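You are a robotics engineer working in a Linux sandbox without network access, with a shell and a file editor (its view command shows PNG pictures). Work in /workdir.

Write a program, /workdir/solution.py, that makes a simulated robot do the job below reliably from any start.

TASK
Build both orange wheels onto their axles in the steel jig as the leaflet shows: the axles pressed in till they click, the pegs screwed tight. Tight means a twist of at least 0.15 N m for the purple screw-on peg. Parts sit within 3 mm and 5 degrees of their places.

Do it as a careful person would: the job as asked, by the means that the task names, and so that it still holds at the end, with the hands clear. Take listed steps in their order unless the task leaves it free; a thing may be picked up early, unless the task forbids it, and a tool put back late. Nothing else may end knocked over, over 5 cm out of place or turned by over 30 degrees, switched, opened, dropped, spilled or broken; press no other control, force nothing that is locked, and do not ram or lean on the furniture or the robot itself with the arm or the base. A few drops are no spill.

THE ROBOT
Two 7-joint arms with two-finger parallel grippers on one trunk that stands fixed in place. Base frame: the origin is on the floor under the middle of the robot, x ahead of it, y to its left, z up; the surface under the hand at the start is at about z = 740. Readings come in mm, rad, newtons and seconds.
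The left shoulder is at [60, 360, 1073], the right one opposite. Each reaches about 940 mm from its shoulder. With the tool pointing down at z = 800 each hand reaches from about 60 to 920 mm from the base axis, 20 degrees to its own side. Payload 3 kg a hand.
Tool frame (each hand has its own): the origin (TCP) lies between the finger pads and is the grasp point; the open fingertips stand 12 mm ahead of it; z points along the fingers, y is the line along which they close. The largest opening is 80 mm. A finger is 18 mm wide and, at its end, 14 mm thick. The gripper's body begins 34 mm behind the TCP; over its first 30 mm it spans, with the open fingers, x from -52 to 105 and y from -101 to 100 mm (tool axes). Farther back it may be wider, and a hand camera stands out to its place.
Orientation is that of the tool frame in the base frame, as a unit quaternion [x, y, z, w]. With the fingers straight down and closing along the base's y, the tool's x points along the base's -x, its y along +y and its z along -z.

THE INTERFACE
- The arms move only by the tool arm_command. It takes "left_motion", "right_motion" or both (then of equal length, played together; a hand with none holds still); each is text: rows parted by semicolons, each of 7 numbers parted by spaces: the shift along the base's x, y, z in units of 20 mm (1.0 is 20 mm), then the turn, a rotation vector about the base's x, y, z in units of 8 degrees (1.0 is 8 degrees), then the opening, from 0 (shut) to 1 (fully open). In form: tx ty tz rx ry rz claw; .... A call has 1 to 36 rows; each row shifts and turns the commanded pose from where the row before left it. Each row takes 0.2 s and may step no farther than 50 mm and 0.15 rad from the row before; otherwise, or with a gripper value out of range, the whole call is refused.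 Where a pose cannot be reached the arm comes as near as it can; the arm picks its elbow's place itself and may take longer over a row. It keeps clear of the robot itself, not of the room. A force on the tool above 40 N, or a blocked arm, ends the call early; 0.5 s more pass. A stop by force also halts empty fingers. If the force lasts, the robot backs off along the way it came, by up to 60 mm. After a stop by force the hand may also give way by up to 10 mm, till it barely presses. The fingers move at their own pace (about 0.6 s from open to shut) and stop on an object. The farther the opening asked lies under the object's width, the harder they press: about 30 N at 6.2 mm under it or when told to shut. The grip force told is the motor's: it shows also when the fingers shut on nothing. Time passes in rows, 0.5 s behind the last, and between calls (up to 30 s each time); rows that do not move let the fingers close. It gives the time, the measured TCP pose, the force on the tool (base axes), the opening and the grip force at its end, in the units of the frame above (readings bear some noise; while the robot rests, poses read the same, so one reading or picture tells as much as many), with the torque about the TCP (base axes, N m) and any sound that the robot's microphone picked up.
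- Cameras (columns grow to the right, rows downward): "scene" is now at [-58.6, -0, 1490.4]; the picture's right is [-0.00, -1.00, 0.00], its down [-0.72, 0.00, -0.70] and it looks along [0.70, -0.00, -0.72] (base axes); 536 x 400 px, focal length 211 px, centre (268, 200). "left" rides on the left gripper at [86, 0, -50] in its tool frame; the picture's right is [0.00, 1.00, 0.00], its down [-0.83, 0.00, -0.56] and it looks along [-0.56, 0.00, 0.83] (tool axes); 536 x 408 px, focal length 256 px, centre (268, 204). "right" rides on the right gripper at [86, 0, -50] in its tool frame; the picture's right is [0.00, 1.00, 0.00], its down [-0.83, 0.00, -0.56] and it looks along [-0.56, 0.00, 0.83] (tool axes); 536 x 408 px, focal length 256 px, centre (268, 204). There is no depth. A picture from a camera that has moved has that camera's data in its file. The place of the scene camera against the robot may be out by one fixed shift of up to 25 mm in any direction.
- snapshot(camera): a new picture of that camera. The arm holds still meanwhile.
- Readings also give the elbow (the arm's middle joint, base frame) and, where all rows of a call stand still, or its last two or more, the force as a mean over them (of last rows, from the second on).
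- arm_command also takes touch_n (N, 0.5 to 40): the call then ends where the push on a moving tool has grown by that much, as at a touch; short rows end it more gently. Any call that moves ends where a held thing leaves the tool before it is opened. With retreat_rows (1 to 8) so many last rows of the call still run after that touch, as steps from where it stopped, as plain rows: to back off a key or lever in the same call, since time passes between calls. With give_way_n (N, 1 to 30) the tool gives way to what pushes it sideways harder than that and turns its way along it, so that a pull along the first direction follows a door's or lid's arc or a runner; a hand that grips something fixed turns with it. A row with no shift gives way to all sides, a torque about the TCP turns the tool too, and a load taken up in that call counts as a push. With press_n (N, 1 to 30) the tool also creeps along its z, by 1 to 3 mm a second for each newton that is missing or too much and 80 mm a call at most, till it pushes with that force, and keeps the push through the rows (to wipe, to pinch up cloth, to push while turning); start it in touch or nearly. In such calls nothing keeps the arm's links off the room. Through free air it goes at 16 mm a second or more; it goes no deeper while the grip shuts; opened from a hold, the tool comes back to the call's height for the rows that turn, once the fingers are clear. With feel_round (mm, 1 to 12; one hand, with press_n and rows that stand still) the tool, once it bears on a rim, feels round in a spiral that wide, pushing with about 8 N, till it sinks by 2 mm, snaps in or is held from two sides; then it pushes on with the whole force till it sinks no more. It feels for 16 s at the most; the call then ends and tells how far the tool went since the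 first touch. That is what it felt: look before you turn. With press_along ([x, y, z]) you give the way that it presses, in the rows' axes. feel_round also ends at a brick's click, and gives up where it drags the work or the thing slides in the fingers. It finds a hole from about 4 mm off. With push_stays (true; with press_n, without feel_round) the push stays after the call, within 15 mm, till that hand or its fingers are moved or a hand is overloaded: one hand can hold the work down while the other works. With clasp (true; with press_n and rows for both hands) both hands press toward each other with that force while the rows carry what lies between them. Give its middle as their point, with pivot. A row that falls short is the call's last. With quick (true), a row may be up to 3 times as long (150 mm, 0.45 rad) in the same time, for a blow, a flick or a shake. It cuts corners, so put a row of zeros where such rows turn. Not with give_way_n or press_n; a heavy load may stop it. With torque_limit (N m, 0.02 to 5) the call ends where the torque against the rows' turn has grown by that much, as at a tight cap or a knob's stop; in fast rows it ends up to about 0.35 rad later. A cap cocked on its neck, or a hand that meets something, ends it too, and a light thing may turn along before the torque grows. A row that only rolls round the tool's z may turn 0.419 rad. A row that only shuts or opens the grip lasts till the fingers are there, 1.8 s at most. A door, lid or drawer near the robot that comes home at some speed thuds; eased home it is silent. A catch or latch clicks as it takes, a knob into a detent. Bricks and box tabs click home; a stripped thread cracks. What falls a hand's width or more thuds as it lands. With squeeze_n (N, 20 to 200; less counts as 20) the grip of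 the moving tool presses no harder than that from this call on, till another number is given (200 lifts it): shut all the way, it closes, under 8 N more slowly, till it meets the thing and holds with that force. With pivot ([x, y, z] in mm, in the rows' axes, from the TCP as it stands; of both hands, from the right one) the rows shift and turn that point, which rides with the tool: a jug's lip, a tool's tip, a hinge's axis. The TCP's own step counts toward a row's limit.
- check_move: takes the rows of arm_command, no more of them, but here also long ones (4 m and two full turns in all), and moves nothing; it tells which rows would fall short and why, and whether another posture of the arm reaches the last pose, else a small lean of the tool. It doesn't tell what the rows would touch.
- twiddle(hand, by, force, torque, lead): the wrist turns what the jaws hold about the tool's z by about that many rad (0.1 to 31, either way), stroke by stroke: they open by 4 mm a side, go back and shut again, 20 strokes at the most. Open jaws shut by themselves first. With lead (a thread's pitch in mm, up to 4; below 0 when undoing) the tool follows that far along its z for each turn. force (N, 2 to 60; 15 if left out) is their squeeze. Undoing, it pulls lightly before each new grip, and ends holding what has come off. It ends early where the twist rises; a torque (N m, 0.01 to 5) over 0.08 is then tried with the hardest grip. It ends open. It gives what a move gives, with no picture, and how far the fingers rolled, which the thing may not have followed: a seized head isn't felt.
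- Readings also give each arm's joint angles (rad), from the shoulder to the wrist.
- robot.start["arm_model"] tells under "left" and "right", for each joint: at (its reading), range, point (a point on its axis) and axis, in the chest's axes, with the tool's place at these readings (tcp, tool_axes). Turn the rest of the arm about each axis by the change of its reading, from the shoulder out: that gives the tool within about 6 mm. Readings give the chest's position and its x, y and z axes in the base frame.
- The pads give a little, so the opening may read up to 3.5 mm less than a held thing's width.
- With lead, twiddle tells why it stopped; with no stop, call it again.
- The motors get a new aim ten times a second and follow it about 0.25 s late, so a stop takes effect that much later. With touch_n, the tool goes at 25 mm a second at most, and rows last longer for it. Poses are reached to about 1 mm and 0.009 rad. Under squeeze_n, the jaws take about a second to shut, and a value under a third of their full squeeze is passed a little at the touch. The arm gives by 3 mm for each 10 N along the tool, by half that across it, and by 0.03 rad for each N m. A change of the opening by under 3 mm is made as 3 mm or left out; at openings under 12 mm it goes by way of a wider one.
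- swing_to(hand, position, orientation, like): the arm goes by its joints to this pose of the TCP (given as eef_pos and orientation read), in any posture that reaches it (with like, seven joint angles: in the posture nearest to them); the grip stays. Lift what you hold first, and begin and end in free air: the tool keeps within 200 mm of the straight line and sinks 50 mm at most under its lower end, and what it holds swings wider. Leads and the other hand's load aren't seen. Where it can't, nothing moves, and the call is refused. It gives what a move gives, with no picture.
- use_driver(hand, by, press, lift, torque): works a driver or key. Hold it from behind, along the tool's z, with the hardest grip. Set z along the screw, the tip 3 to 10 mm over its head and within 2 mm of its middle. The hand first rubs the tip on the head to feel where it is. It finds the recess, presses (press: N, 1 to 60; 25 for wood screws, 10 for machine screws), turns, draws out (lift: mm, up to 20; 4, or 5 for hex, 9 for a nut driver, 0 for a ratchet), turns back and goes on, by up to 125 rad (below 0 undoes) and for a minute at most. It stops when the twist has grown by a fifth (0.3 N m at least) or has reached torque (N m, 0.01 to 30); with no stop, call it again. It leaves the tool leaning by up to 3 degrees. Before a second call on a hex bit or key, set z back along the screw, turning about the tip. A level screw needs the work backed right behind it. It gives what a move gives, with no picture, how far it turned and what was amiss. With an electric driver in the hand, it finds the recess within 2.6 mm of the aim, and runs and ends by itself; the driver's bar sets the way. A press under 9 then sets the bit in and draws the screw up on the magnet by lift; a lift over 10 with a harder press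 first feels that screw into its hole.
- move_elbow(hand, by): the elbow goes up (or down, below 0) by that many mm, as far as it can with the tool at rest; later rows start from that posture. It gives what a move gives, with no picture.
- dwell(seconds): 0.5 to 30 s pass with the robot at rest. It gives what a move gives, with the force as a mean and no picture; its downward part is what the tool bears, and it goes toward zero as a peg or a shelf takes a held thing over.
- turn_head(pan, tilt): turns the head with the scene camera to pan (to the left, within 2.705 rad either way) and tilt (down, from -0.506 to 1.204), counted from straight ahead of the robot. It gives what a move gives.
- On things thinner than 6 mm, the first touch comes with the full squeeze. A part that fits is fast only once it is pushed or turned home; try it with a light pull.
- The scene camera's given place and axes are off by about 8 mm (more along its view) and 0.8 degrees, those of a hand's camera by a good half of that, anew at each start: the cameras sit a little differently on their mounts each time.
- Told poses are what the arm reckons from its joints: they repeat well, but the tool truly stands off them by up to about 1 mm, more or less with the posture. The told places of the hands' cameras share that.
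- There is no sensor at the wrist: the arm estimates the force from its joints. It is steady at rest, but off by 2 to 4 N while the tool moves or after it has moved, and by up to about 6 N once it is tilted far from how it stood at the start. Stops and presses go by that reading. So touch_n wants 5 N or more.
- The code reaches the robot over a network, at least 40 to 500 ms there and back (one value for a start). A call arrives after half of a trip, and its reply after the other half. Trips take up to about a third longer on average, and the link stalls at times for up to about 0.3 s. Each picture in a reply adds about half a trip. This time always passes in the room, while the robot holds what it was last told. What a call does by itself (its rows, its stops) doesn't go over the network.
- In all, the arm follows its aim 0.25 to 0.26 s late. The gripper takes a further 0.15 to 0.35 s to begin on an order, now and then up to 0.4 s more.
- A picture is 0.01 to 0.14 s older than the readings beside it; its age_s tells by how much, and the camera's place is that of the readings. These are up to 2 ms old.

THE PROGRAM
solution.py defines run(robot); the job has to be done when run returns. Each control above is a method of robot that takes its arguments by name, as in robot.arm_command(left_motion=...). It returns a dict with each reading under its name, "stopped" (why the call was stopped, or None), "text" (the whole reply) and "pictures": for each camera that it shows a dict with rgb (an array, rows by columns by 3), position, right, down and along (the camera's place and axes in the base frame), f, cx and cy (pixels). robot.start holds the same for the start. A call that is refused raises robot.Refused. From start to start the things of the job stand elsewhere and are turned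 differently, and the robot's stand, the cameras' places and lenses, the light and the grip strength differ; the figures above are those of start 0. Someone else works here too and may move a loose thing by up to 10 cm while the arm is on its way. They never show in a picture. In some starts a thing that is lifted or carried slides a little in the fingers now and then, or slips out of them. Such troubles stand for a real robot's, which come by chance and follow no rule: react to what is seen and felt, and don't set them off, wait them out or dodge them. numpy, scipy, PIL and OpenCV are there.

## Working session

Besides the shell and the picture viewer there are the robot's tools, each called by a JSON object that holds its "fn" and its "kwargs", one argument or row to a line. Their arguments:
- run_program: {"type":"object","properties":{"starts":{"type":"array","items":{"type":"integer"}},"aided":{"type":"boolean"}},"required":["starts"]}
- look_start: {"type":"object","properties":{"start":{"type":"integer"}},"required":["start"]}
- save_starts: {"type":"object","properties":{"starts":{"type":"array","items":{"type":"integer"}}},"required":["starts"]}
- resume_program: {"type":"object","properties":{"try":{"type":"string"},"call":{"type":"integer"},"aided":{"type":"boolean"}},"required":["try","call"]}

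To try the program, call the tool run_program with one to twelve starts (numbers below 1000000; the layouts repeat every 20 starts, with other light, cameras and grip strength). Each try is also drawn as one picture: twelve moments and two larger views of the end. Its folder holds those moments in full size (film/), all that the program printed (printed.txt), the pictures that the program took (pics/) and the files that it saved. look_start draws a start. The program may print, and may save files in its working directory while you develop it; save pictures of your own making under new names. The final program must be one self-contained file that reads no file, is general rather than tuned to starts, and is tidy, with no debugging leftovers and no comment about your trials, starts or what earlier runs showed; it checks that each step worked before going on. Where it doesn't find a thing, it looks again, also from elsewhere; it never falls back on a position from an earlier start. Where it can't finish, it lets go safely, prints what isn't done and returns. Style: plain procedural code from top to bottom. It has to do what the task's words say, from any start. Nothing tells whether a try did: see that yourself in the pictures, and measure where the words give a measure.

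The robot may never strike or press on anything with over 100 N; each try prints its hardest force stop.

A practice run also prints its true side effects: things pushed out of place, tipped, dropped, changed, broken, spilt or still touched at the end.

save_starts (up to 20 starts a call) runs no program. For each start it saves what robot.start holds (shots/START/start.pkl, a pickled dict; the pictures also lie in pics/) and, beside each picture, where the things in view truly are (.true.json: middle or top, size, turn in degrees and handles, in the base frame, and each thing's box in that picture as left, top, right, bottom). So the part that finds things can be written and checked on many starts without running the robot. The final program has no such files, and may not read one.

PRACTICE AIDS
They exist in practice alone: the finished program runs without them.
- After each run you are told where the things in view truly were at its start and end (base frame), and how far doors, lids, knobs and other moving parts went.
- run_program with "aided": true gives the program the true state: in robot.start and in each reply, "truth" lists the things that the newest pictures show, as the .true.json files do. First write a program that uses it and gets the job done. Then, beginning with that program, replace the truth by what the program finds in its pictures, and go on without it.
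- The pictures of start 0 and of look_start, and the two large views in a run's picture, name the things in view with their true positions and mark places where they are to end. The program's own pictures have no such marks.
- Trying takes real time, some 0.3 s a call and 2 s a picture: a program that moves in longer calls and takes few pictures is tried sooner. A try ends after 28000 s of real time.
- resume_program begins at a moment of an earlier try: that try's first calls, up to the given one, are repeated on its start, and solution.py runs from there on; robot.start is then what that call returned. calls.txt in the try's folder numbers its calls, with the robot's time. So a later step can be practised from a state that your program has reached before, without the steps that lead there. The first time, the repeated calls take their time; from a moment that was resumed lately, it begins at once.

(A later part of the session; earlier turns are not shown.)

View /workdir/pics/ov0.png

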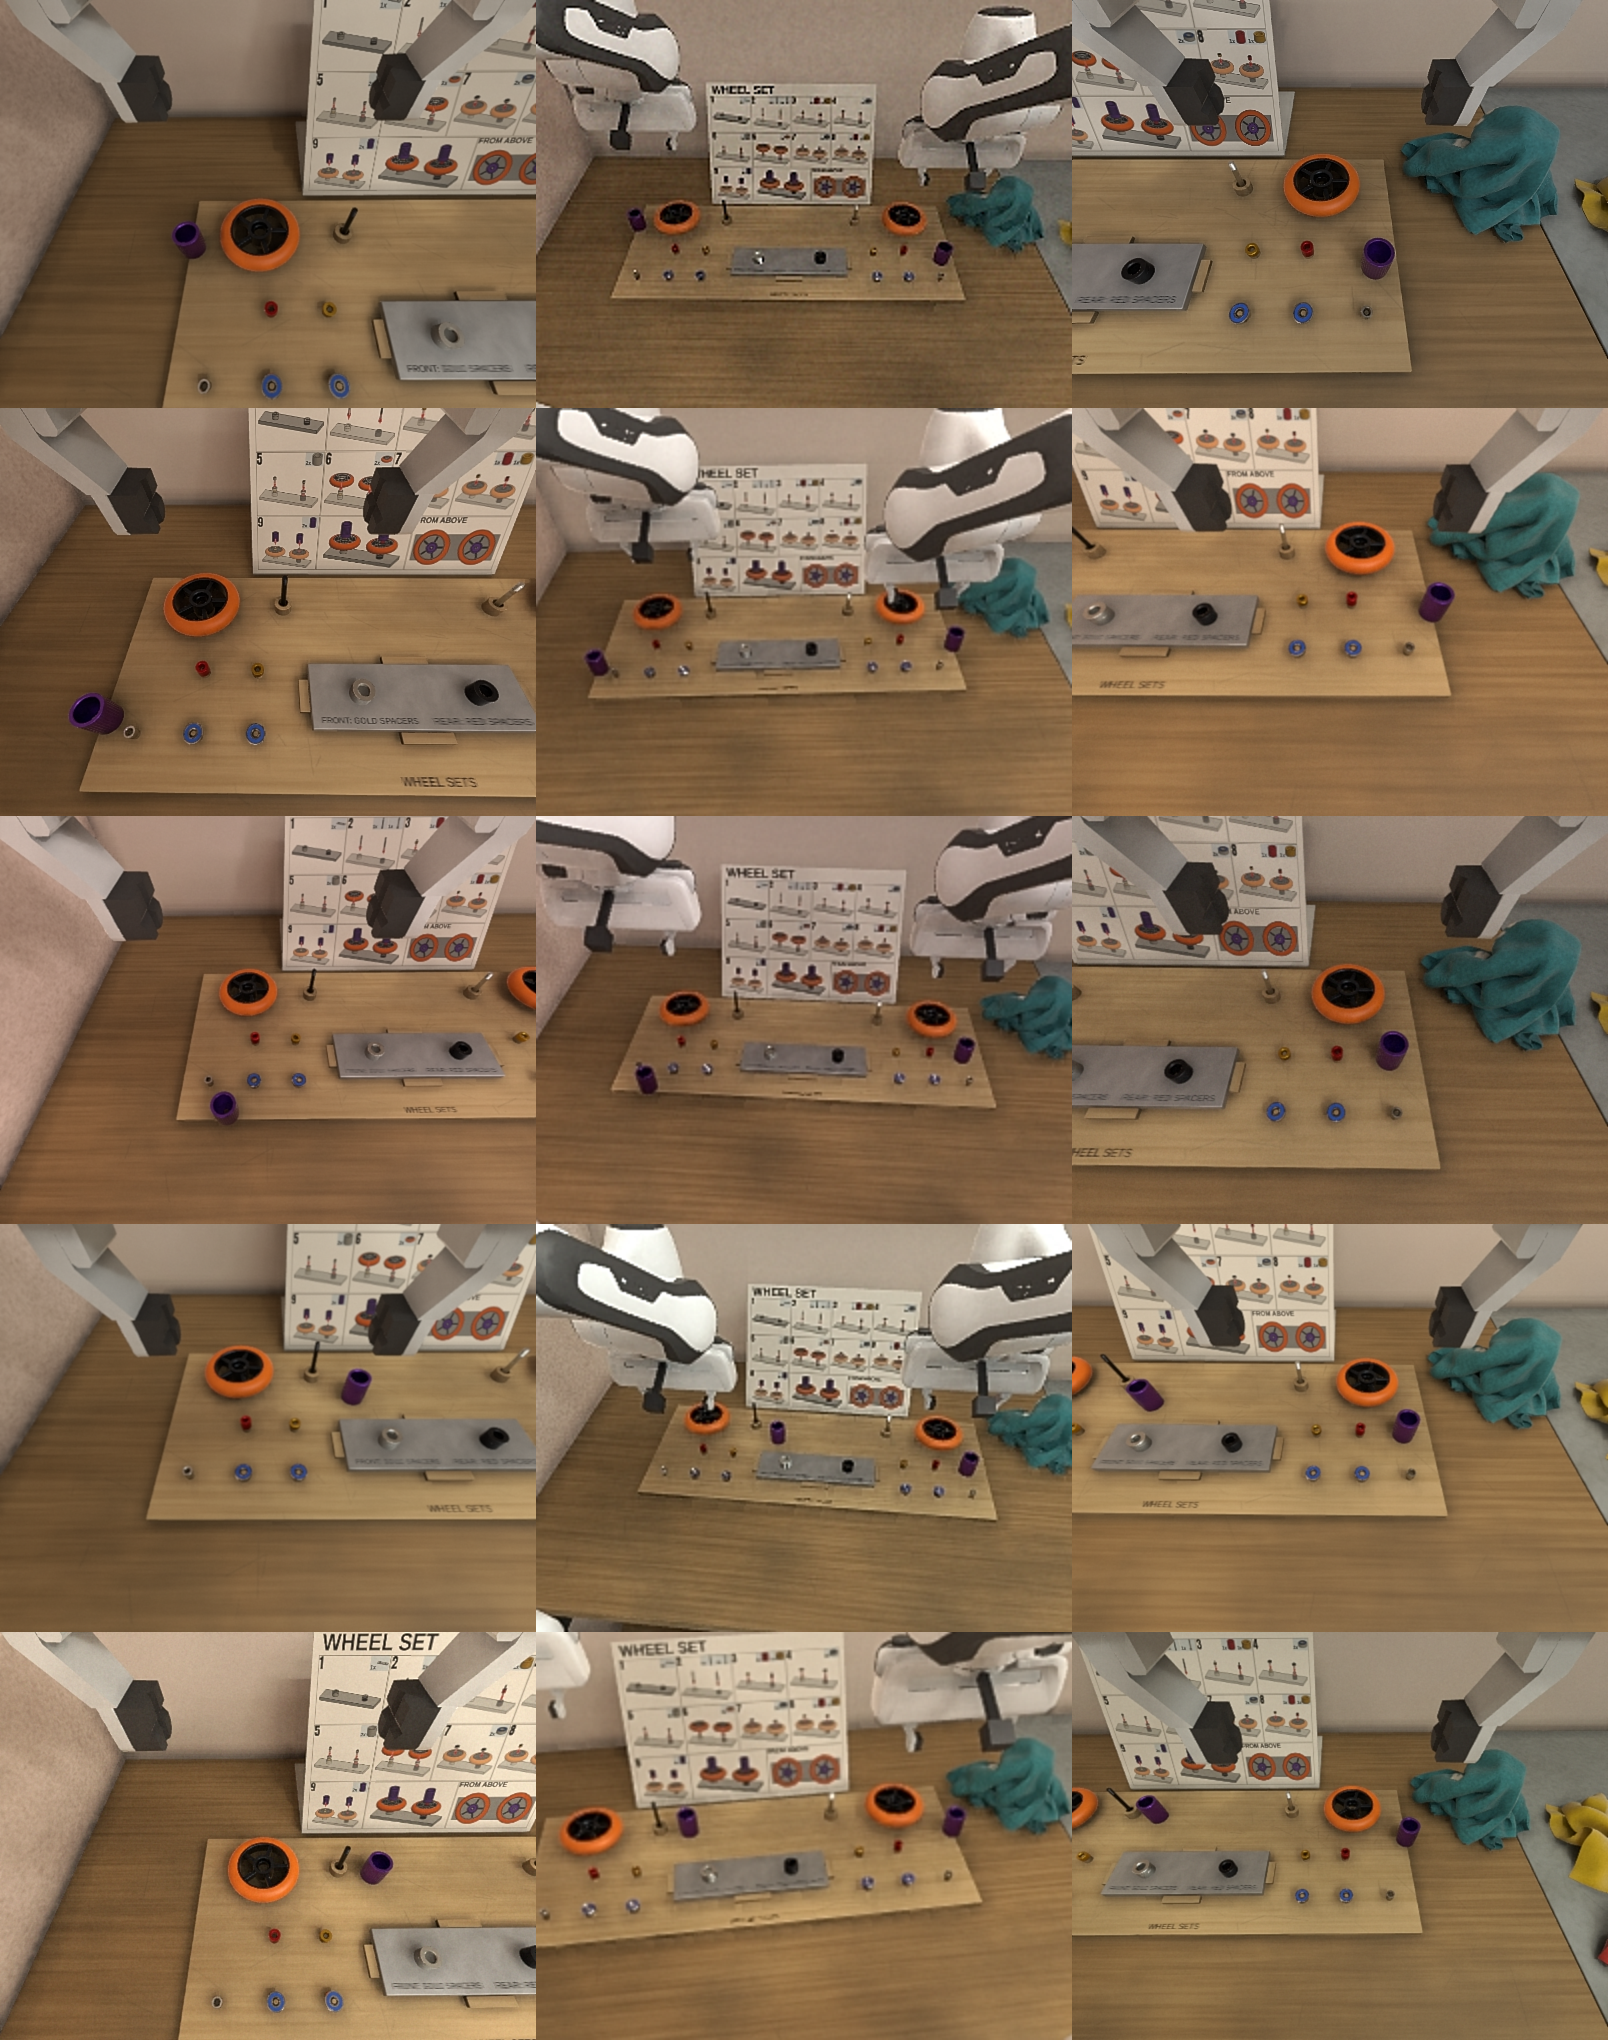

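```bash
cd /workdir; cat > base.py <<'E'
import numpy as np, pickle
from scipy.spatial.transform import Rotation as Rot
DOWN = Rot.from_quat([0,1,0,0])
S = {}
def ori(yaw=0, pitch=0):
    return Rot.from_euler('z',yaw,degrees=True)*Rot.from_euler('y',-pitch,degrees=True)*DOWN
def pos(h): return np.array(S['r'][h+'_eef_pos'],float)
def rot(h): return Rot.from_quat(S['r'][h+'_orientation'])
def rows_to(h,p,R,gap,step=40,hold=0):
    d=np.array(p,float)-pos(h); w=(R*rot(h).inv()).as_rotvec()
    n=int(max(1,np.ceil(np.linalg.norm(d)/step),np.ceil(np.linalg.norm(w)/0.14)))
    r=list(d/n/20)+list(np.degrees(w)/n/8)+[gap/80]
    return [r]*n+[[0]*6+[gap/80]]*hold
def txt(rows): return '; '.join(' '.join('%.5f'%v for v in r) for r in rows)
def move(h,p,R,gap=80,step=40,hold=0,**kw):
    r=S['robot'].arm_command(**{h+'_motion':txt(rows_to(h,p,R,gap,step,hold))},**kw)
    S['r']=r
    print(h,'to',np.round(p,1),'at',r[h+'_eef_pos'],r[h+'_orientation'],'F',r[h+'_wrist_force'],'gap',r[h+'_finger_gap'],r[h+'_grasp_force'],'t',r['time_s'],r['stopped'],list(r['pictures']))
    return r
E
cat base.py > solution.py; cat >> solution.py <<'E'
def run(robot):
    S['robot']=robot; S['r']=robot.start
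    n=np.array([-0.75,0,0.66]); up=np.array([0.66,0,0.75]); o=np.array([799,36,745.])
    R=ori(0,15)
    h='left'
    for u,y in [(230,110),(230,-90),(110,-90),(110,110)]:
        c=o+up*u+np.array([0,y,0])+n*160
        r=move(h,c-R.apply([86,0,-50]),R)
        r=robot.snapshot(camera=h)
    print(r['text']); print(S['r']['text']); print(S['r'].keys())
    R=ori()
    for p in [(640,196,900),(700,196,860),(720,316,830),(620,265,810),(545,265,810),(545,340,810),(600,100,830),(600,-30,830),(690,411,830)]:
        move(h,p,R)
        r=robot.snapshot(camera=h)
    print(r.get('truth'))
E
```

```text
(no output)
```

{"fn": "run_program", "kwargs": {
  "starts": [0],
  "aided": true
}}

```text
start 0: the program ran to its end; ended at 23 s after 26 calls; force stops 0; side effects: none; picture: runs/003_start0/film.png
truly, at the start (base frame, mm): short gold spacer middle [596.0, 231.0, 764.0], turned -90.0 degrees; blue wheel bearing middle [521.0, 231.0, 763.0], turned -90.0 degrees; short gold spacer middle [596.0, -159.0, 764.0], turned -90.0 degrees; blue wheel bearing middle [521.0, 301.0, 763.0], turned -90.0 degrees; silver core tube middle [521.0, 371.0, 765.0], turned -90.0 degrees; orange scooter wheel middle [696.0, 316.0, 774.0], turned -90.0 degrees; long red spacer middle [596.0, 301.0, 767.0], turned -90.0 degrees; blue wheel bearing middle [521.0, -159.0, 763.0], turned -90.0 degrees; long red spacer middle [596.0, -229.0, 767.0], turned -90.0 degrees; blue wheel bearing middle [521.0, -229.0, 763.0], turned -90.0 degrees; silver core tube middle [521.0, -299.0, 765.0], turned -90.0 degrees; orange scooter wheel middle [696.0, -244.0, 774.0], turned -90.0 degrees; silver short axle middle [701.0, -124.0, 782.0], turned -90.0 degrees; purple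 screw-on peg middle [683.0, 411.0, 775.0], turned 31.0 degrees; black long axle middle [701.0, 196.0, 788.0], turned -90.0 degrees; purple screw-on peg middle [579.0, -314.0, 775.0], turned 171.0 degrees
truly, at the end (base frame, mm): short gold spacer middle [596.0, -159.0, 764.0], turned -90.0 degrees; orange scooter wheel middle [696.0, 316.0, 774.0], turned -90.0 degrees; blue wheel bearing middle [521.0, -159.0, 763.0], turned -90.0 degrees; long red spacer middle [596.0, -229.0, 767.0], turned -90.0 degrees; blue wheel bearing middle [521.0, -229.0, 763.0], turned -90.0 degrees; silver core tube middle [521.0, -299.0, 765.0], turned -90.0 degrees; orange scooter wheel middle [696.0, -244.0, 774.0], turned -90.0 degrees; silver short axle middle [701.0, -124.0, 782.0], turned -90.0 degrees; purple screw-on peg middle [683.0, 411.0, 775.0], turned 31.0 degrees; purple screw-on peg middle [579.0, -314.0, 775.0], turned 171.0 degrees; teal t-shirt middle [726.0, -488.0, 775.0], its own corners (two of the hem, then the upper outer ends) [[731.0, -407.0, 742.0], [749.0, -483.0, 741.0], [628.0, -504.0, 741.0], [799.0, -427.0, 743.0]], the middle of its top edge [674.0, -580.0, 742.0], 17% lying open; wheel board middle [616.0, 36.0, 754.0], turned -90.0 degrees; steel wheel jig middle [566.0, 36.0, 767.0], turned -90.0 degrees; wheel leaflet middle [878.0, 36.0, 873.0], turned -90.0 degrees
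 830] at [599.8, -29.8, 830.1] [0.001, 1.0, 0.001, -0.002] F [0.7, 2.0, -1.2] gap 80.0 0.1 t 19.3 None []
left to [690 411 830] at [690.4, 409.6, 830.4] [-0.002, 1.0, -0.001, 0.003] F [2.6, -0.2, -1.6] gap 80.0 0.0 t 23.1 None []
[{'name': 'short gold spacer', 'centre': [596.0, -159.0, 764.0], 'size': [16.0, 15.0, 9.0], 'yaw': -90.0, 'tilt': 0, 'foot_top_z': [760.0, 769.0]}, {'name': 'orange scooter wheel', 'centre': [696.0, 316.0, 774.0], 'size': [110.0, 110.0, 24.0], 'yaw': -90.0, 'tilt': 0, 'foot_top_z': [762.0, 786.0]}, {'name': 'blue wheel bearing', 'centre': [521.0, -159.0, 763.0], 'size': [22.0, 21.0, 7.0], 'yaw': -90.0, 'tilt': 0, 'foot_top_z': [760.0, 767.0]}, {'name': 'long red spacer', 'centre': [596.0, -229.0, 767.0], 'size': [16.0, 15.0, 15.0], 'yaw': -90.0, 'tilt': 0, 'foot_top_z': [760.0, 775.0]}, {'name': 'blue wheel bearing', 'centre': [521.0, -229.0, 763.0], 'size': [22.0, 21.0, 7.0], 'yaw': -90.0, 'tilt': 0, 'foot_top_z': [760.0, 767.0]}, {'name': 'silver core tube', 'centre': [521.0, -299.0, 765.0], 'size': [12.0, 12.0, 10.0], 'yaw': -90.0, 'tilt': 0, 'foot_top_z': [760.0, 770.0]}, {'name': 'orange scooter wheel', 'centre': [696.0, -244.0, 774.0], 'size': [110.0, 110.0, 24.0], 'yaw': -90.0, 'tilt': 0, 'foot_top_z': [762.0, 786.0]}, {'name': 'silver short axle', 'centre': [701.0, -124.0, 782.0], 'size': [13.0, 13.0, 61.0], 'yaw': -90.0, 'tilt': 0, 'foot_top_z': [752.0, 813.0]}, {'name': 'purple screw-on peg', 'centre': [683.0, 411.0, 775.0], 'size': [35.0, 33.0, 46.0], 'yaw': 31.0, 'tilt': 0, 'foot_top_z': [752.0, 798.0]}, {'name': 'purple screw-on peg', 'centre': [579.0, -314.0, 775.0], 'size': [35.0, 33.0, 46.0], 'yaw': 171.0, 'tilt': 0, 'foot_top_z': [752.0, 798.0]}, {'name': 'teal t-shirt', 'centre': [726.0, -488.0, 775.0], 'corners': [[626.0, -460.0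, 746.0], [663.0, -590.0, 747.0], [811.0, -526.0, 750.0], [794.0, -379.0, 744.0]], 'top_z': 868.0, 'own_corners': [[731.0, -407.0, 742.0], [749.0, -483.0, 741.0], [628.0, -504.0, 741.0], [799.0, -427.0, 743.0]], 'lies_open': 0.17, 'neck': [674.0, -580.0, 742.0]}, {'name': 'wheel board', 'centre': [616.0, 36.0, 754.0], 'size': [760.0, 300.0, 28.0], 'yaw': -90.0, 'tilt': 0, 'foot_top_z': [740.0, 768.0]}, {'name': 'steel wheel jig', 'centre': [566.0, 36.0, 767.0], 'size': [260.0, 80.0, 30.0], 'yaw': -90.0, 'tilt': 0, 'foot_top_z': [752.0, 782.0]}, {'name': 'wheel leaflet', 'centre': [878.0, 36.0, 873.0], 'size': [420.0, 193.0, 265.0], 'yaw': -90.0, 'tilt': 0, 'foot_top_z': [740.0, 1005.0]}]
```

```bash
cd /workdir; ls runs/003_start0 runs/003_start0/pics runs/003_start0/film; head -c 4500 runs/003_start0/printed.txt; cut -c1-200 runs/003_start0/calls.txt | head -8
cat > mont.py <<'E'
import sys,glob,numpy as np
from PIL import Image, ImageDraw
# mont.py out cols scale files...
out,cols,sc=sys.argv[1],int(sys.argv[2]),float(sys.argv[3])
ims=[]
for f in sys.argv[4:]:
    im=Image.open(f).convert('RGB')
    if f.endswith('left.png') or f.endswith('right.png'): im=im.rotate(180)
    im=im.resize((int(im.width*sc),int(im.height*sc)),Image.BICUBIC)
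    ImageDraw.Draw(im).text((3,3),f.split('/')[-1],fill=(255,255,0))
    ims.append(im)
w=max(i.width for i in ims);h=max(i.height for i in ims)
M=Image.new('RGB',(w*cols,h*((len(ims)+cols-1)//cols)))
for k,i in enumerate(ims): M.paste(i,(w*(k%cols),h*(k//cols)))
M.save(out)
E
F=($(ls runs/003_start0/pics/*left.png)); python3 mont.py pics/a.png 2 1.7 ${F[1]} ${F[2]} ${F[4]} ${F[3]}; python3 mont.py pics/b.png 3 1.1 ${F[@]:5}
```

```text
runs/003_start0:
calls.txt
film
film.png
pics
printed.txt
solution.py

runs/003_start0/film:
00_0s.png
01_0s.png
02_6s.png
03_6s.png
04_12s.png
05_12s.png
06_18s.png
07_18s.png
08_23s.png
09_23s.png
10_23s.png
11_23s.png

runs/003_start0/pics:
000_left.json
000_left.png
000_right.json
000_right.png
000_scene.json
000_scene.png
002_left.json
002_left.png
004_left.json
004_left.png
006_left.json
006_left.png
009_left.json
009_left.png
011_left.json
011_left.png
013_left.json
013_left.png
015_left.json
015_left.png
018_left.json
018_left.png
020_left.json
020_left.png
022_left.json
022_left.png
025_left.json
025_left.png
027_left.json
027_left.png
030_left.json
030_left.png
left to [926.8 146.  997.1] at [878.6, 169.7, 1003.6] [-0.001, 0.994, -0.001, 0.112] F [-0.2, 2.1, -1.4] gap 80.0 0.2 t 2.3 None []
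left to [926.8 -54.  997.1] at [878.0, 166.6, 1003.2] [-0.001, 0.994, -0.001, 0.112] F [0.6, 2.6, -1.2] gap 80.0 0.1 t 3.2 None []
left to [847.6 -54.  907.1] at [868.8, 114.7, 980.9] [-0.001, 0.993, -0.002, 0.117] F [3.0, 0.2, -1.1] gap 80.0 0.0 t 4.3 None []
left to [847.6 146.  907.1] at [846.8, 145.8, 906.9] [0.0, 0.991, 0.002, 0.13] F [2.5, 0.5, -0.7] gap 80.0 0.0 t 5.9 None []
taken
time_s: 5.9
left_eef_pos: [846.8, 145.8, 906.9]
left_orientation: [0.0, 0.991, 0.002, 0.13]
left_wrist_force: [2.5, 0.5, -0.7]
left_ft_torque: [-0.06, 0.45, -0.1]
left_finger_gap: 80.0
left_grasp_force: 0.0
left_joint angles: [0.332, 0.929, -0.084, 1.143, -0.017, 0.82, 0.3]
left_elbow: [348.1, 268.0, 1196.0]
right_eef_pos: [548.0, -261.9, 1014.0]
right_orientation: [0.0, 1.0, 0.0, 0.0]
right_wrist_force: [3.5, 0.7, -0.7]
right_ft_torque: [-0.09, 0.27, -0.01]
right_finger_gap: 80.0
right_grasp_force: 0.0
right_joint angles: [0.108, -0.079, 0.091, 2.318, 0.009, 0.902, 0.192]
right_elbow: [115.9, -346.0, 1394.0]
left joints allow a turn about the tool's z of: [4.189, -1.92]
chest position: [0.3, -0.1, 1073.1]
chest axes: [[1.0, 0.0001, -0.0001], [-0.0001, 1.0, 0.0], [0.0001, 0.0, 1.0]]
head pan, tilt: [0.0, 0.799]
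dict_keys(['stopped', 'text', 'time_s', 'left_eef_pos', 'left_orientation', 'left_wrist_force', 'left_ft_torque', 'left_finger_gap', 'left_grasp_force', 'left_joint angles', 'left_elbow', 'right_eef_pos', 'right_orientation', 'right_wrist_force', 'right_ft_torque', 'right_finger_gap', 'right_grasp_force', 'right_joint angles', 'right_elbow', "left joints allow a turn about the tool's z of", 'chest position', 'chest axes', 'head pan, tilt', 'truth', 'pictures'])
left to [640 196 900] at [639.9, 196.2, 899.1] [0.004, 1.0, -0.001, 0.002] F [2.5, -2.4, 0.8] gap 80.0 0.1 t 8.0 None []
left to [700 196 860] at [700.0, 196.7, 860.4] [-0.001, 1.0, -0.001, -0.004] F [2.3, 0.9, -0.1] gap 80.0 0.0 t 9.1 None []
left to [720 316 830] at [720.4, 315.7, 829.8] [0.0, 1.0, -0.001, 0.001] F [1.9, -0.8, -0.9] gap 80.0 0.0 t 10.6 None []
left to [620 265 810] at [619.8, 265.2, 810.2] [-0.001, 1.0, 0.001, 0.003] F [3.7, 1.9, -2.8] gap 80.0 0.1 t 11.9 None []
left to [545 265 810] at [545.0, 264.6, 809.4] [-0.002, 1.0, 0.001, -0.001] F [3.2, 0.6, -0.7] gap 80.0 0.1 t 13.7 None []
left to [545 340 810] at [545.3, 339.8, 810.6] [0.0, 1.0, -0.001, 0.0] F [2.4, -0.1, 0.7] gap 80.0 0.0 t 14.8 None []
left to [600 100 830] at [599.9, 100.2, 829.5] [0.001, 1.0, 0.001, -0.002] F [1.7, 0.2, -0.4] gap 80.0 0.2 t 17.7 None []
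left to [600 -30 830] at [599.8, -29.8, 830.1] [0.001, 1.0, 0.001, -0.002] F [0.7, 2.0, -1.2] gap 80.0 0.1 t 19.3 None []
left to [690 411 830] at [690.4, 409.6, 830.4] [-0.002, 1.0, -0.001, 0.003] F [2.6, -0.2, -1.6] gap 80.0 0.0 t 23.1 None []
[{'name': 'short gold spacer', 'centre': [596.0, -159.0, 764.0], 'size': [16.0, 15.0, 9.0], 'yaw': -90.0, 'tilt': 0, 'foot_top_z': [760.0, 769.0]}, {'name': 'orange scooter wheel', 'centre': [696.0, 316.0, 774.0], 'size': [110.0, 110.0, 24.0], 'yaw': -90.0, 'tilt': 0, 'foot_top_z': [762.0, 786.0]}, {'name': 'blue wheel bearing', 'centre': [521.0, -159.0, 763.0], 'size': [22.0, 21.0, 7.0], 'yaw': -90.0, 'tilt': 0, 'foot_top_z': [760.0, 767.0]}, {'name': 'long red spacer', 'centre': [596.0, -229.0, 767.0], 'size': [16.0, 15.0, 15.0], 'yaw': -90.0, 'tilt': 0, 'foot_top_z': [760.0, 775.0]}, {'name': 'blue wheel bearing', 'centre': [521.0, -229.0, 763.0], 'size': [22.0, 21.0, 7.0], 'yaw': -90.0, 'tilt': 0, 'foot_top_z': [760.0, 767.0]}, {'name': 'silver core tube', 'centre': [521.0, -299.0, 765.0], 'size': [12.0, 12.0, 10.0], 'yaw': -90.0, 'tilt': 0, 'foot_top_z': [760.0, 770.0]}, {'name': 'orange scooter wheel', 'centre': [696.0, -244.0, 774.0], 'size': [110.0, 110.0, 24.0], 'yaw': -90.0, 'tilt': 0, 'foot_top_z': [762.0, 786.0]}, {'name': 'silver short axle', 'centre': [701.0, -124.0, 782.0], 'size': [13.0, 13.0, 61.0], 'yaw': -90.0, 'tilt': 0, 'foot_top_z': [752.0, 813.0]}, {'name': 'purple screw-on peg', 'centre': [683.0, 411.0, 775.0], 'size': [35.0, 33.0, 46.0], 'yaw': 31.0, 'tilt': 0, 'foot_top_z': [752.0, 798.0]}, {'name': 'purple screw-on peg', 'centre': [579.0, -314.0, 775.0], 'size': [35.0, 33.0, 46.0], 'yaw': 171.0, 'tilt': 0, 'foot_top_z': [752.0, 798.0]}, {'name': 'teal t-shirt', 'centre': [726.0, -488.0, 775.0], 'corners':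 [[626.0, -460.0, 746.0], [663.0, 1 2.3 s arm_command
2 2.4 s snapshot
3 3.2 s arm_command
4 3.3 s snapshot
5 4.3 s arm_command
6 4.4 s snapshot
7 5.9 s arm_command
8 6.0 s snapshot
```

View /workdir/pics/a.png

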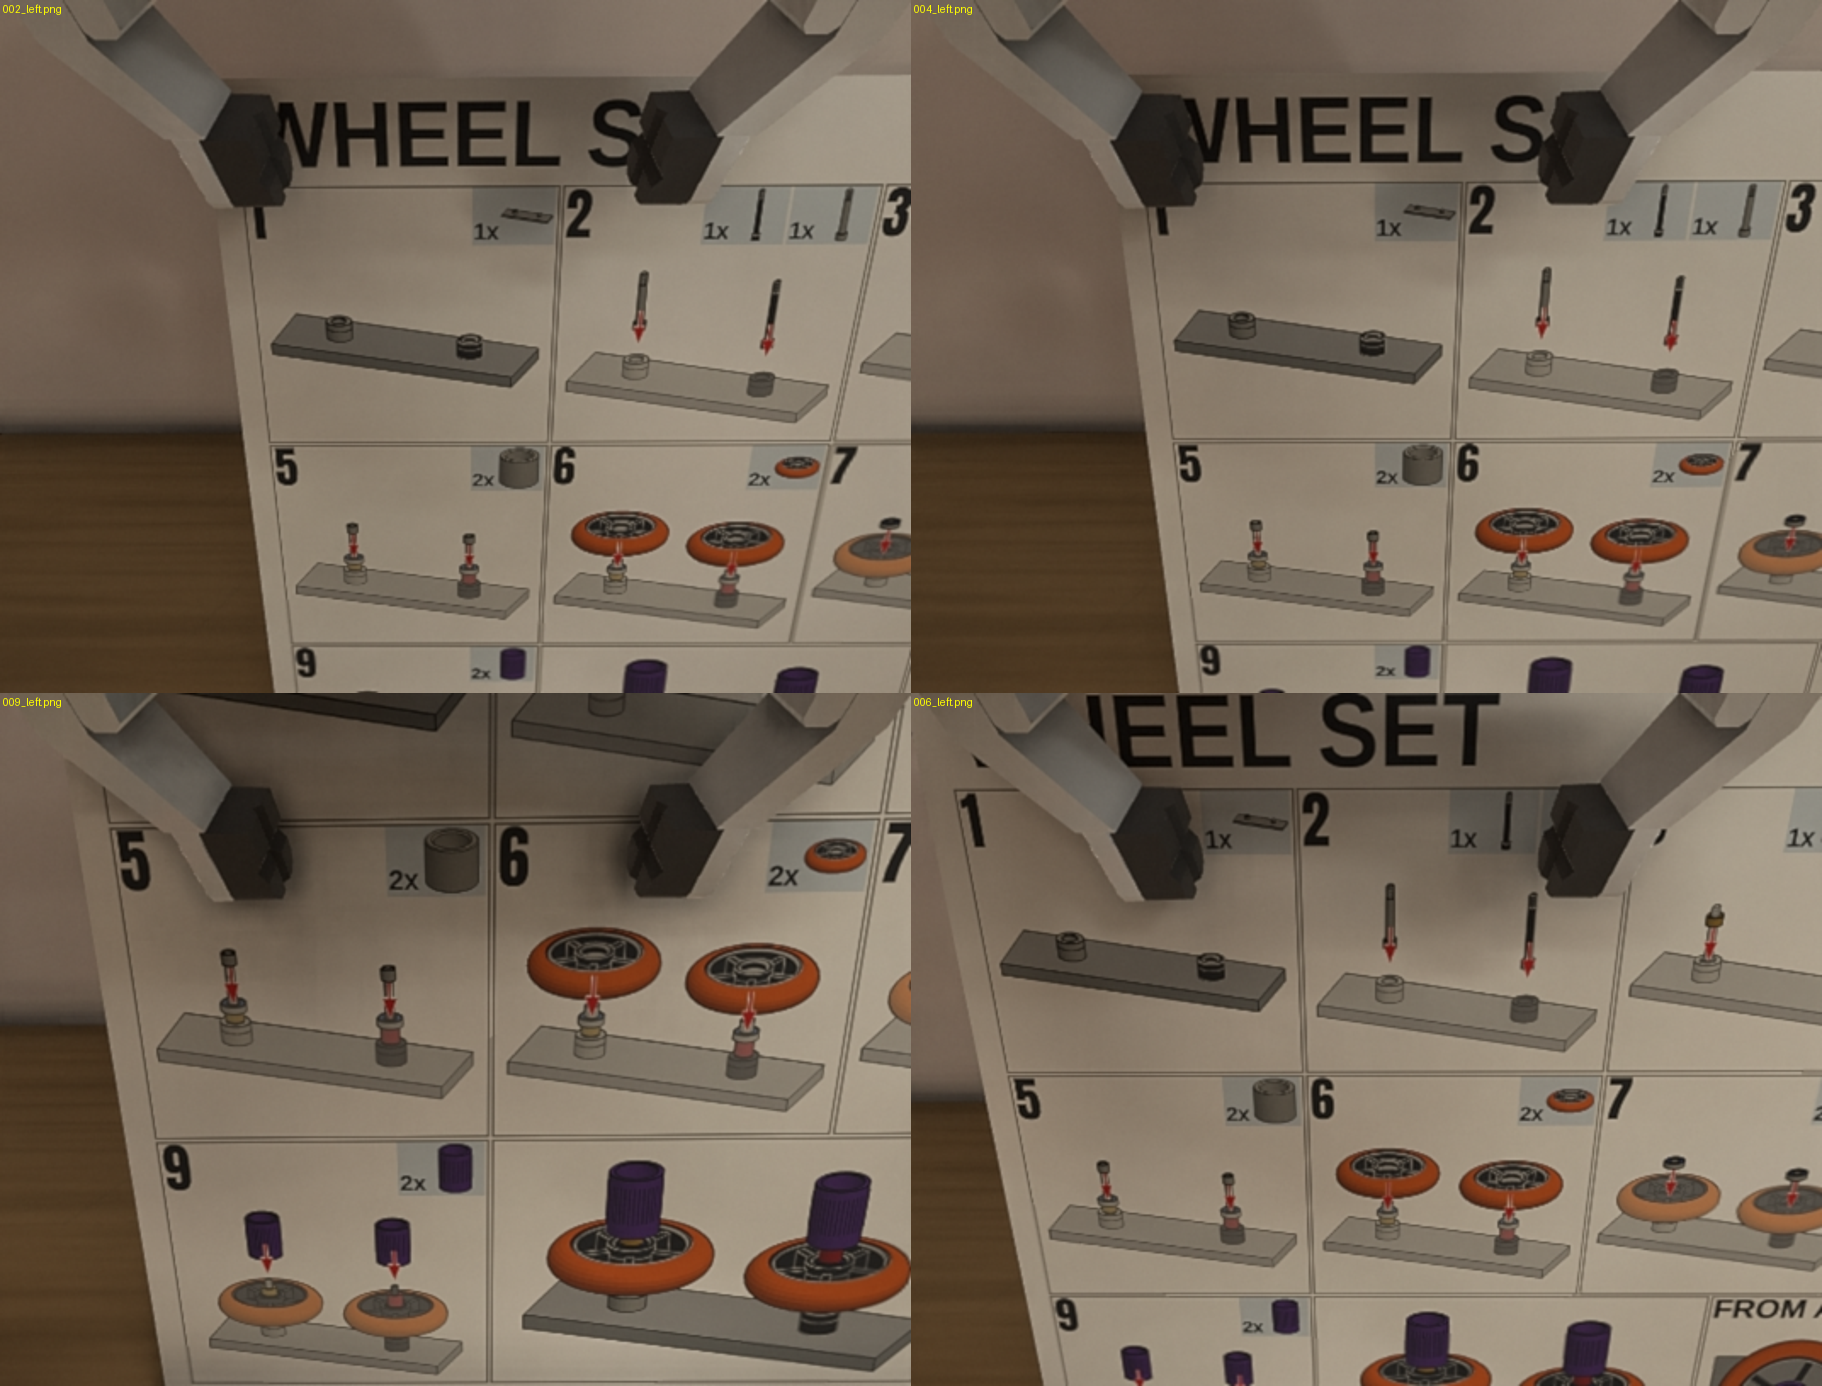

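View /workdir/pics/b.png

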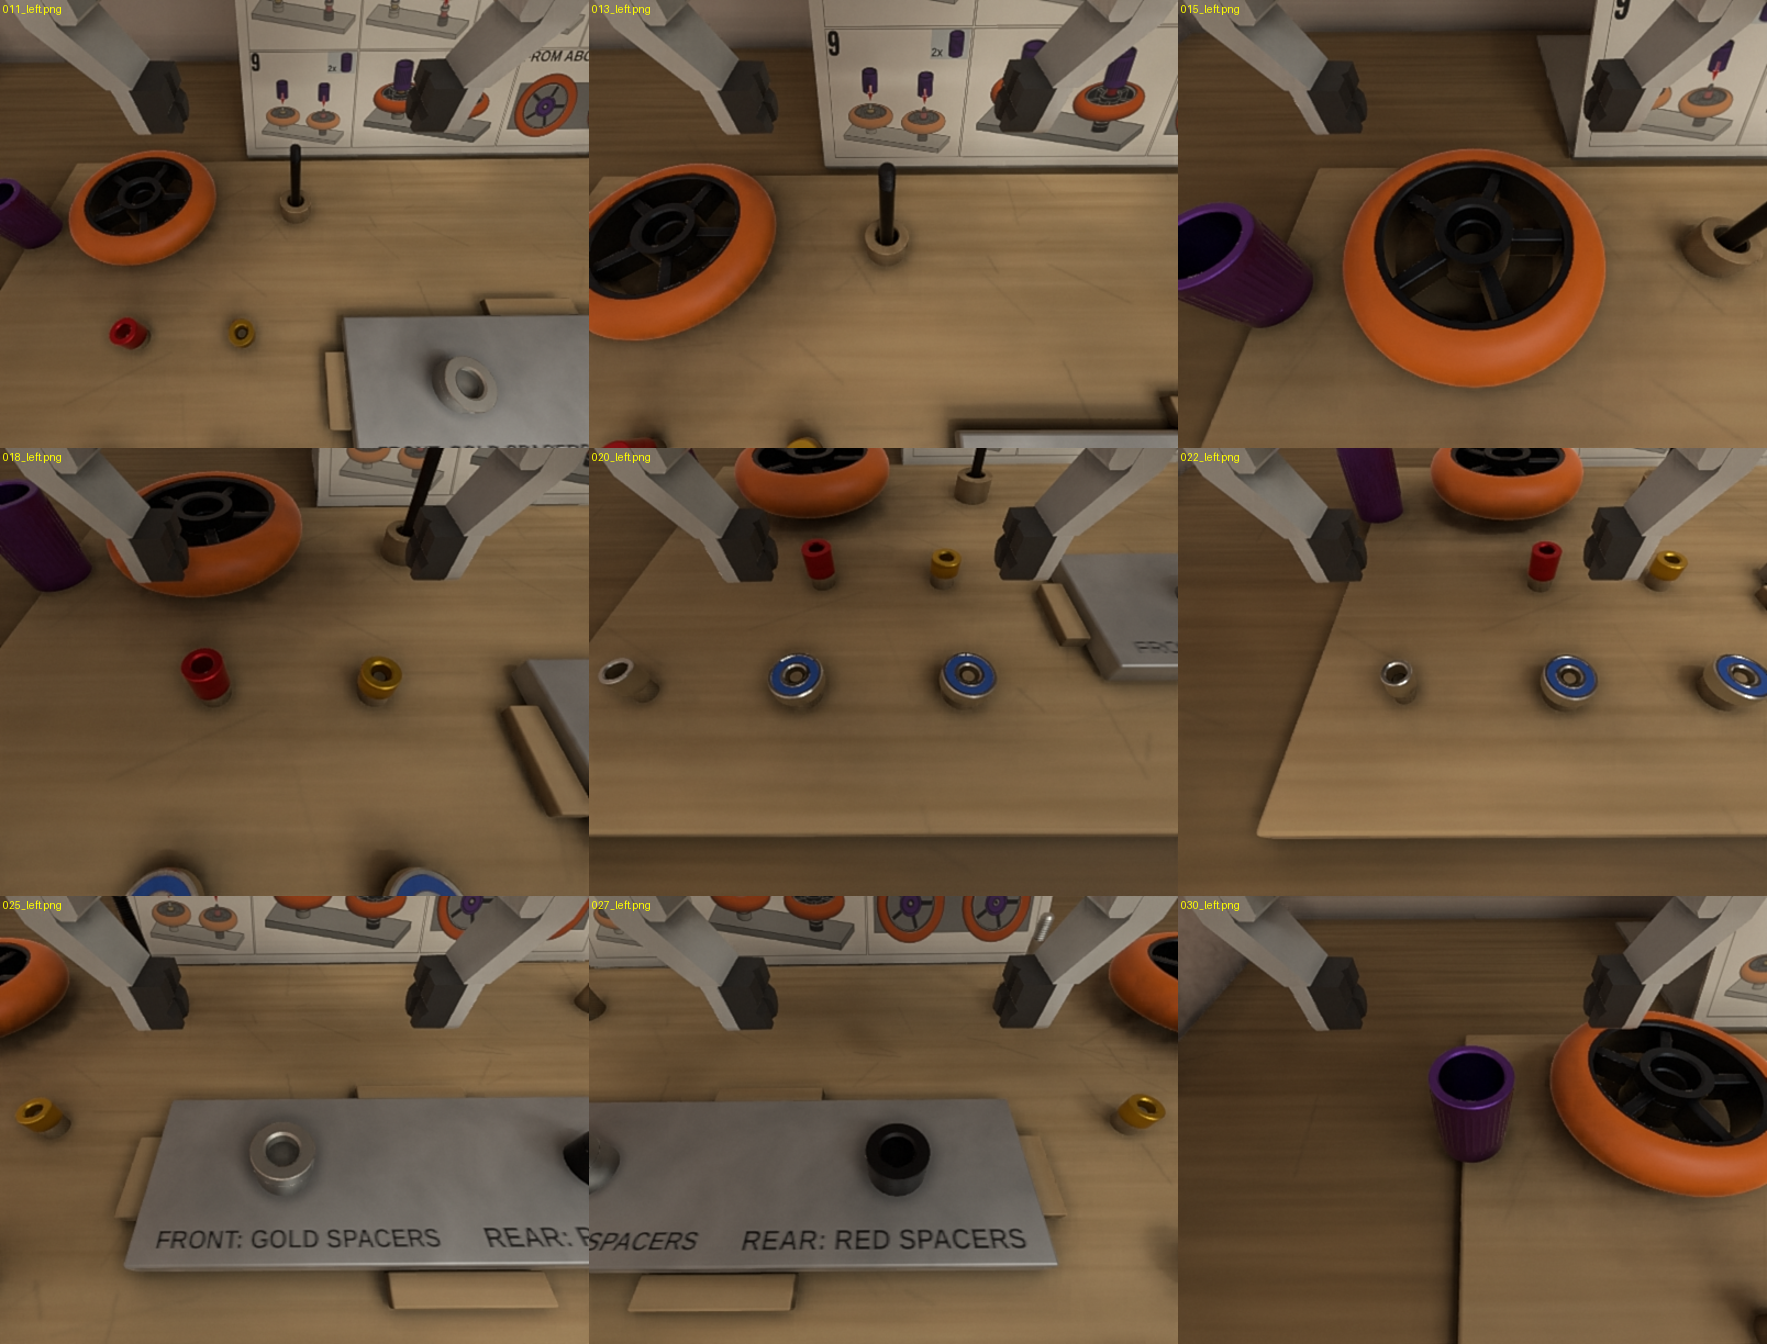

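View /workdir/runs/003_start0/film.png

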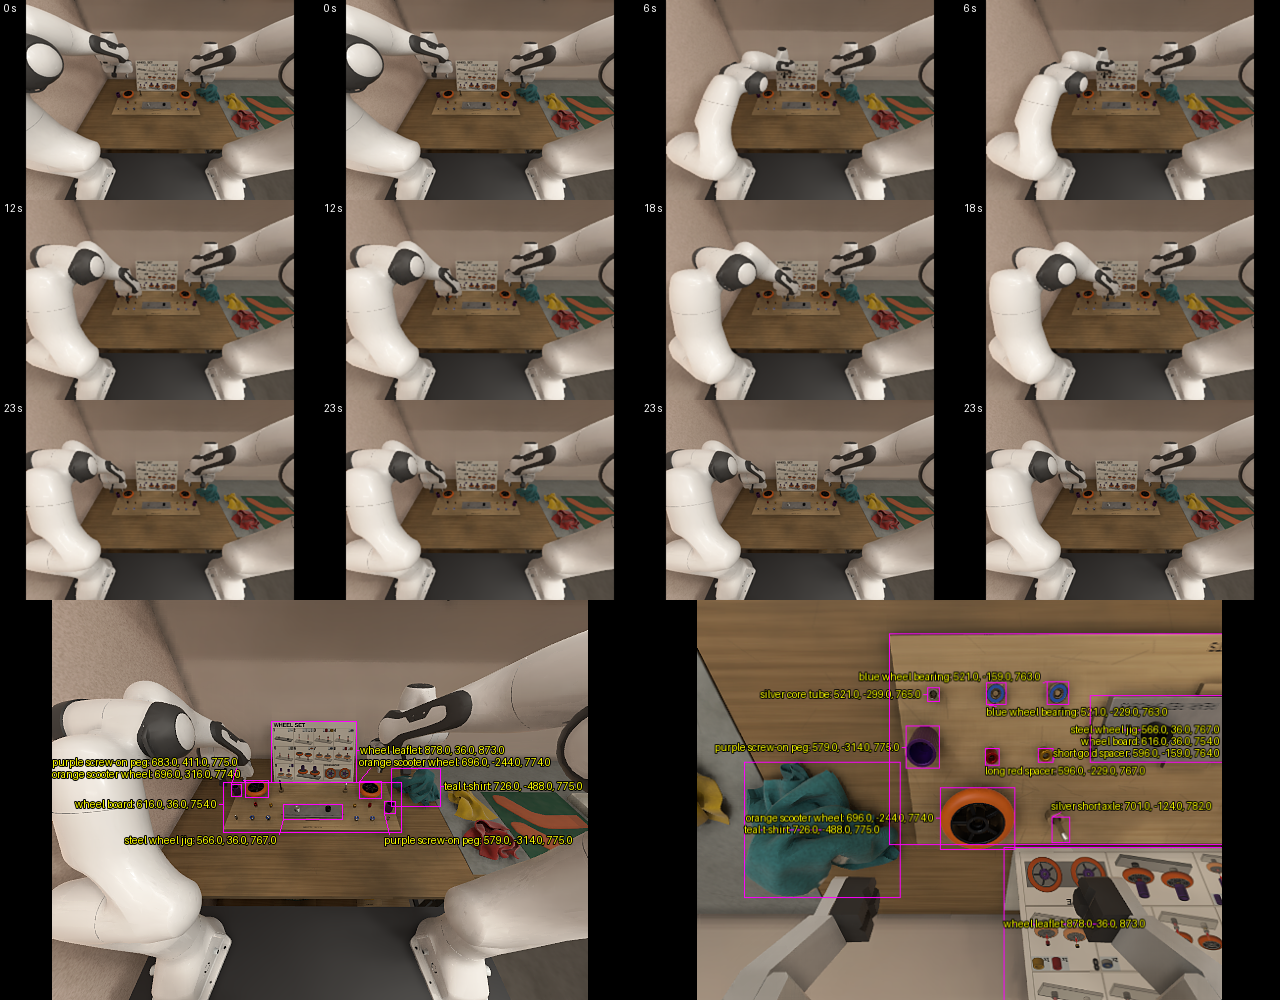

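```bash
cd /workdir; cat base.py > solution.py; cat >> solution.py <<'E'
def step(h,d,gap=80,n=1,hold=0,**kw):
    r=S['robot'].arm_command(**{h+'_motion':txt([list(np.array(d)/20/n)+[0,0,0,gap/80]]*n+[[0]*6+[gap/80]]*hold)},**kw)
    S['r']=r
    print(h,'by',d,'at',r[h+'_eef_pos'],r[h+'_orientation'],'F',r[h+'_wrist_force'],'gap',r[h+'_finger_gap'],r[h+'_grasp_force'],'t',r['time_s'],r['stopped'],'|',r['text'].split('time_s')[0],[(k,v) for k,v in r.items() if k not in S['robot'].start and 'joints allow' not in k])
    return r
def run(robot):
    S['robot']=robot; S['r']=robot.start
    h='right'
    move(h,(860,-70,975),ori(0,15)); robot.snapshot(camera=h)
    move(h,(835,-70,915),ori(0,15)); robot.snapshot(camera=h)
    R=ori()
    move(h,(701,-124,860),R)
    for d in [(0,0,0),(0,0,0),(.2,0,0),(.2,0,0),(.2,0,0),(.2,0,0),(0,.3,0),(0,.3,0),(0,.3,0),(-1,-1,0),(0,0,0)]: step(h,d)
    move(h,(701,-124,830),R,40); robot.snapshot(camera=h)
    move(h,(701,-124,802),R,40,hold=2); 
    move(h,(701,-124,802),R,40,hold=2); robot.snapshot(camera=h)
    step(h,(0,0,0),0); robot.snapshot(camera=h)
    step(h,(0,0,50),0,3); robot.snapshot(camera=h)
    move(h,(566,98,850),R,0); robot.snapshot(camera=h)
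    move('left',(566,200,850),ori(-90,20),80) if False else None
    move(h,(566,98,838),R,0); robot.snapshot(camera=h)
E
```

```text
(no output)
```

{"fn": "run_program", "kwargs": {
  "starts": [0],
  "aided": true
}}

```text
start 0: the program ran to its end; ended at 24 s after 29 calls; force stops 0; side effects: front axle is still touched; picture: runs/004_start0/film.png
truly, at the start (base frame, mm): short gold spacer middle [596.0, 231.0, 764.0], turned -90.0 degrees; blue wheel bearing middle [521.0, 231.0, 763.0], turned -90.0 degrees; short gold spacer middle [596.0, -159.0, 764.0], turned -90.0 degrees; blue wheel bearing middle [521.0, 301.0, 763.0], turned -90.0 degrees; silver core tube middle [521.0, 371.0, 765.0], turned -90.0 degrees; orange scooter wheel middle [696.0, 316.0, 774.0], turned -90.0 degrees; long red spacer middle [596.0, 301.0, 767.0], turned -90.0 degrees; blue wheel bearing middle [521.0, -159.0, 763.0], turned -90.0 degrees; long red spacer middle [596.0, -229.0, 767.0], turned -90.0 degrees; blue wheel bearing middle [521.0, -229.0, 763.0], turned -90.0 degrees; silver core tube middle [521.0, -299.0, 765.0], turned -90.0 degrees; orange scooter wheel middle [696.0, -244.0, 774.0], turned -90.0 degrees; silver short axle middle [701.0, -124.0, 782.0], turned -90.0 degrees; purple screw-on peg middle [683.0, 411.0, 775.0], turned 31.0 degrees; black long axle middle [701.0, 196.0, 788.0], turned -90.0 degrees; purple screw-on peg middle [579.0, -314.0, 775.0], turned 171.0 degrees
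truly, at the end (base frame, mm): short gold spacer middle [596.0, 231.0, 764.0], turned -90.0 degrees; blue wheel bearing middle [521.0, 231.0, 763.0], turned -90.0 degrees; blue wheel bearing middle [521.0, 301.0, 763.0], turned -90.0 degrees; silver core tube middle [521.0, 371.0, 765.0], turned -90.0 degrees; orange scooter wheel middle [696.0, 316.0, 774.0], turned -90.0 degrees; long red spacer middle [596.0, 301.0, 767.0], turned -90.0 degrees; orange scooter wheel middle [696.0, -244.0, 774.0], turned -90.0 degrees; silver short axle middle [566.0, 99.0, 819.0], turned -90.0 degrees; purple screw-on peg middle [683.0, 411.0, 775.0], turned 31.0 degrees; black long axle middle [701.0, 196.0, 788.0], turned -90.0 degrees; purple screw-on peg middle [579.0, -314.0, 775.0], turned 171.0 degrees; steel wheel jig middle [566.0, 36.0, 767.0], turned -90.0 degrees; wheel board middle [616.0, 36.0, 754.0], turned -90.0 degrees; wheel leaflet middle [878.0, 36.0, 873.0], turned -90.0 degrees
0.001] F [3.1, 0.6, -2.0] gap 80.0 0.1 t 6.5 None |  [('left_mean force', [2.77, 1.38, -1.93]), ('right_mean force', [3.09, 0.67, -1.82])]
right by (0, 0, 0) at [700.7, -123.1, 859.0] [-0.001, 1.0, -0.002, 0.001] F [3.2, 0.7, -1.8] gap 80.0 0.1 t 7.2 None |  [('left_mean force', [2.78, 1.39, -1.9]), ('right_mean force', [3.11, 0.68, -1.92])]
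right by (0.2, 0, 0) at [700.7, -123.1, 859.1] [-0.001, 1.0, -0.002, 0.001] F [3.1, 0.6, -2.0] gap 80.0 0.0 t 8.0 None |  []
right by (0.2, 0, 0) at [701.6, -123.1, 859.2] [0.0, 1.0, -0.002, 0.0] F [0.9, 0.7, -0.9] gap 80.0 0.0 t 8.8 None |  []
right by (0.2, 0, 0) at [701.6, -123.1, 859.2] [-0.001, 1.0, -0.002, 0.001] F [0.9, 0.7, -0.9] gap 80.0 0.0 t 9.6 None |  []
right by (0.2, 0, 0) at [701.6, -123.1, 859.2] [-0.001, 1.0, -0.002, 0.001] F [0.9, 0.6, -1.0] gap 80.0 0.1 t 10.4 None |  []
right by (0, 0.3, 0) at [701.6, -123.1, 859.2] [0.0, 1.0, -0.002, 0.001] F [1.0, 0.7, -0.8] gap 80.0 0.1 t 11.1 None |  []
right by (0, 0.3, 0) at [701.6, -123.1, 859.2] [-0.001, 1.0, -0.002, 0.001] F [0.9, 0.7, -0.8] gap 80.0 0.2 t 11.9 None |  []
right by (0, 0.3, 0) at [701.8, -122.1, 859.3] [-0.001, 1.0, -0.002, 0.001] F [1.4, 0.5, -1.0] gap 80.0 0.1 t 12.7 None |  []
right by (-1, -1, 0) at [700.8, -123.7, 859.5] [0.0, 1.0, -0.002, 0.001] F [1.8, 0.9, -0.8] gap 80.0 0.0 t 13.5 None |  []
right by (0, 0, 0) at [700.7, -123.6, 859.4] [0.0, 1.0, -0.002, 0.001] F [1.8, 0.9, -0.9] gap 80.0 0.0 t 14.2 None |  [('left_mean force', [2.73, 1.36, -1.87]), ('right_mean force', [1.8, 0.88, -0.8])]
right to [ 701 -124  830] at [701.0, -123.6, 830.1] [-0.001, 1.0, -0.003, 0.001] F [0.4, -1.0, 0.5] gap 40.1 0.1 t 15.5 None []
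right to [ 701 -124  802] at [700.9, -124.4, 801.7] [-0.001, 1.0, 0.001, -0.002] F [1.7, -0.5, -0.2] gap 40.1 0.1 t 16.8 None []
right to [ 701 -124  802] at [700.8, -124.4, 801.8] [-0.001, 1.0, 0.001, -0.002] F [1.6, -0.7, 0.1] gap 40.1 0.0 t 18.0 None []
right by (0, 0, 0) at [700.8, -124.3, 801.8] [-0.001, 1.0, 0.001, -0.002] F [1.7, -0.5, 0.0] gap 7.0 29.7 t 19.3 None |  [('left_mean force', [2.66, 0.48, -1.87]), ('right_mean force', [1.64, -0.65, -0.04])]
right by (0, 0, 50) at [700.9, -123.8, 852.7] [0.0, 1.0, 0.001, -0.002] F [0.6, -0.1, -2.4] gap 7.0 30.2 t 20.6 None |  []
right to [566  98 850] at [566.6, 97.7, 849.3] [0.001, 1.0, -0.001, 0.003] F [1.2, -1.4, 0.0] gap 7.0 29.5 t 22.7 None []
right to [566  98 838] at [565.6, 98.3, 838.9] [0.001, 1.0, 0.001, -0.002] F [0.9, 0.5, -0.9] gap 7.0 30.0 t 23.6 None []
```

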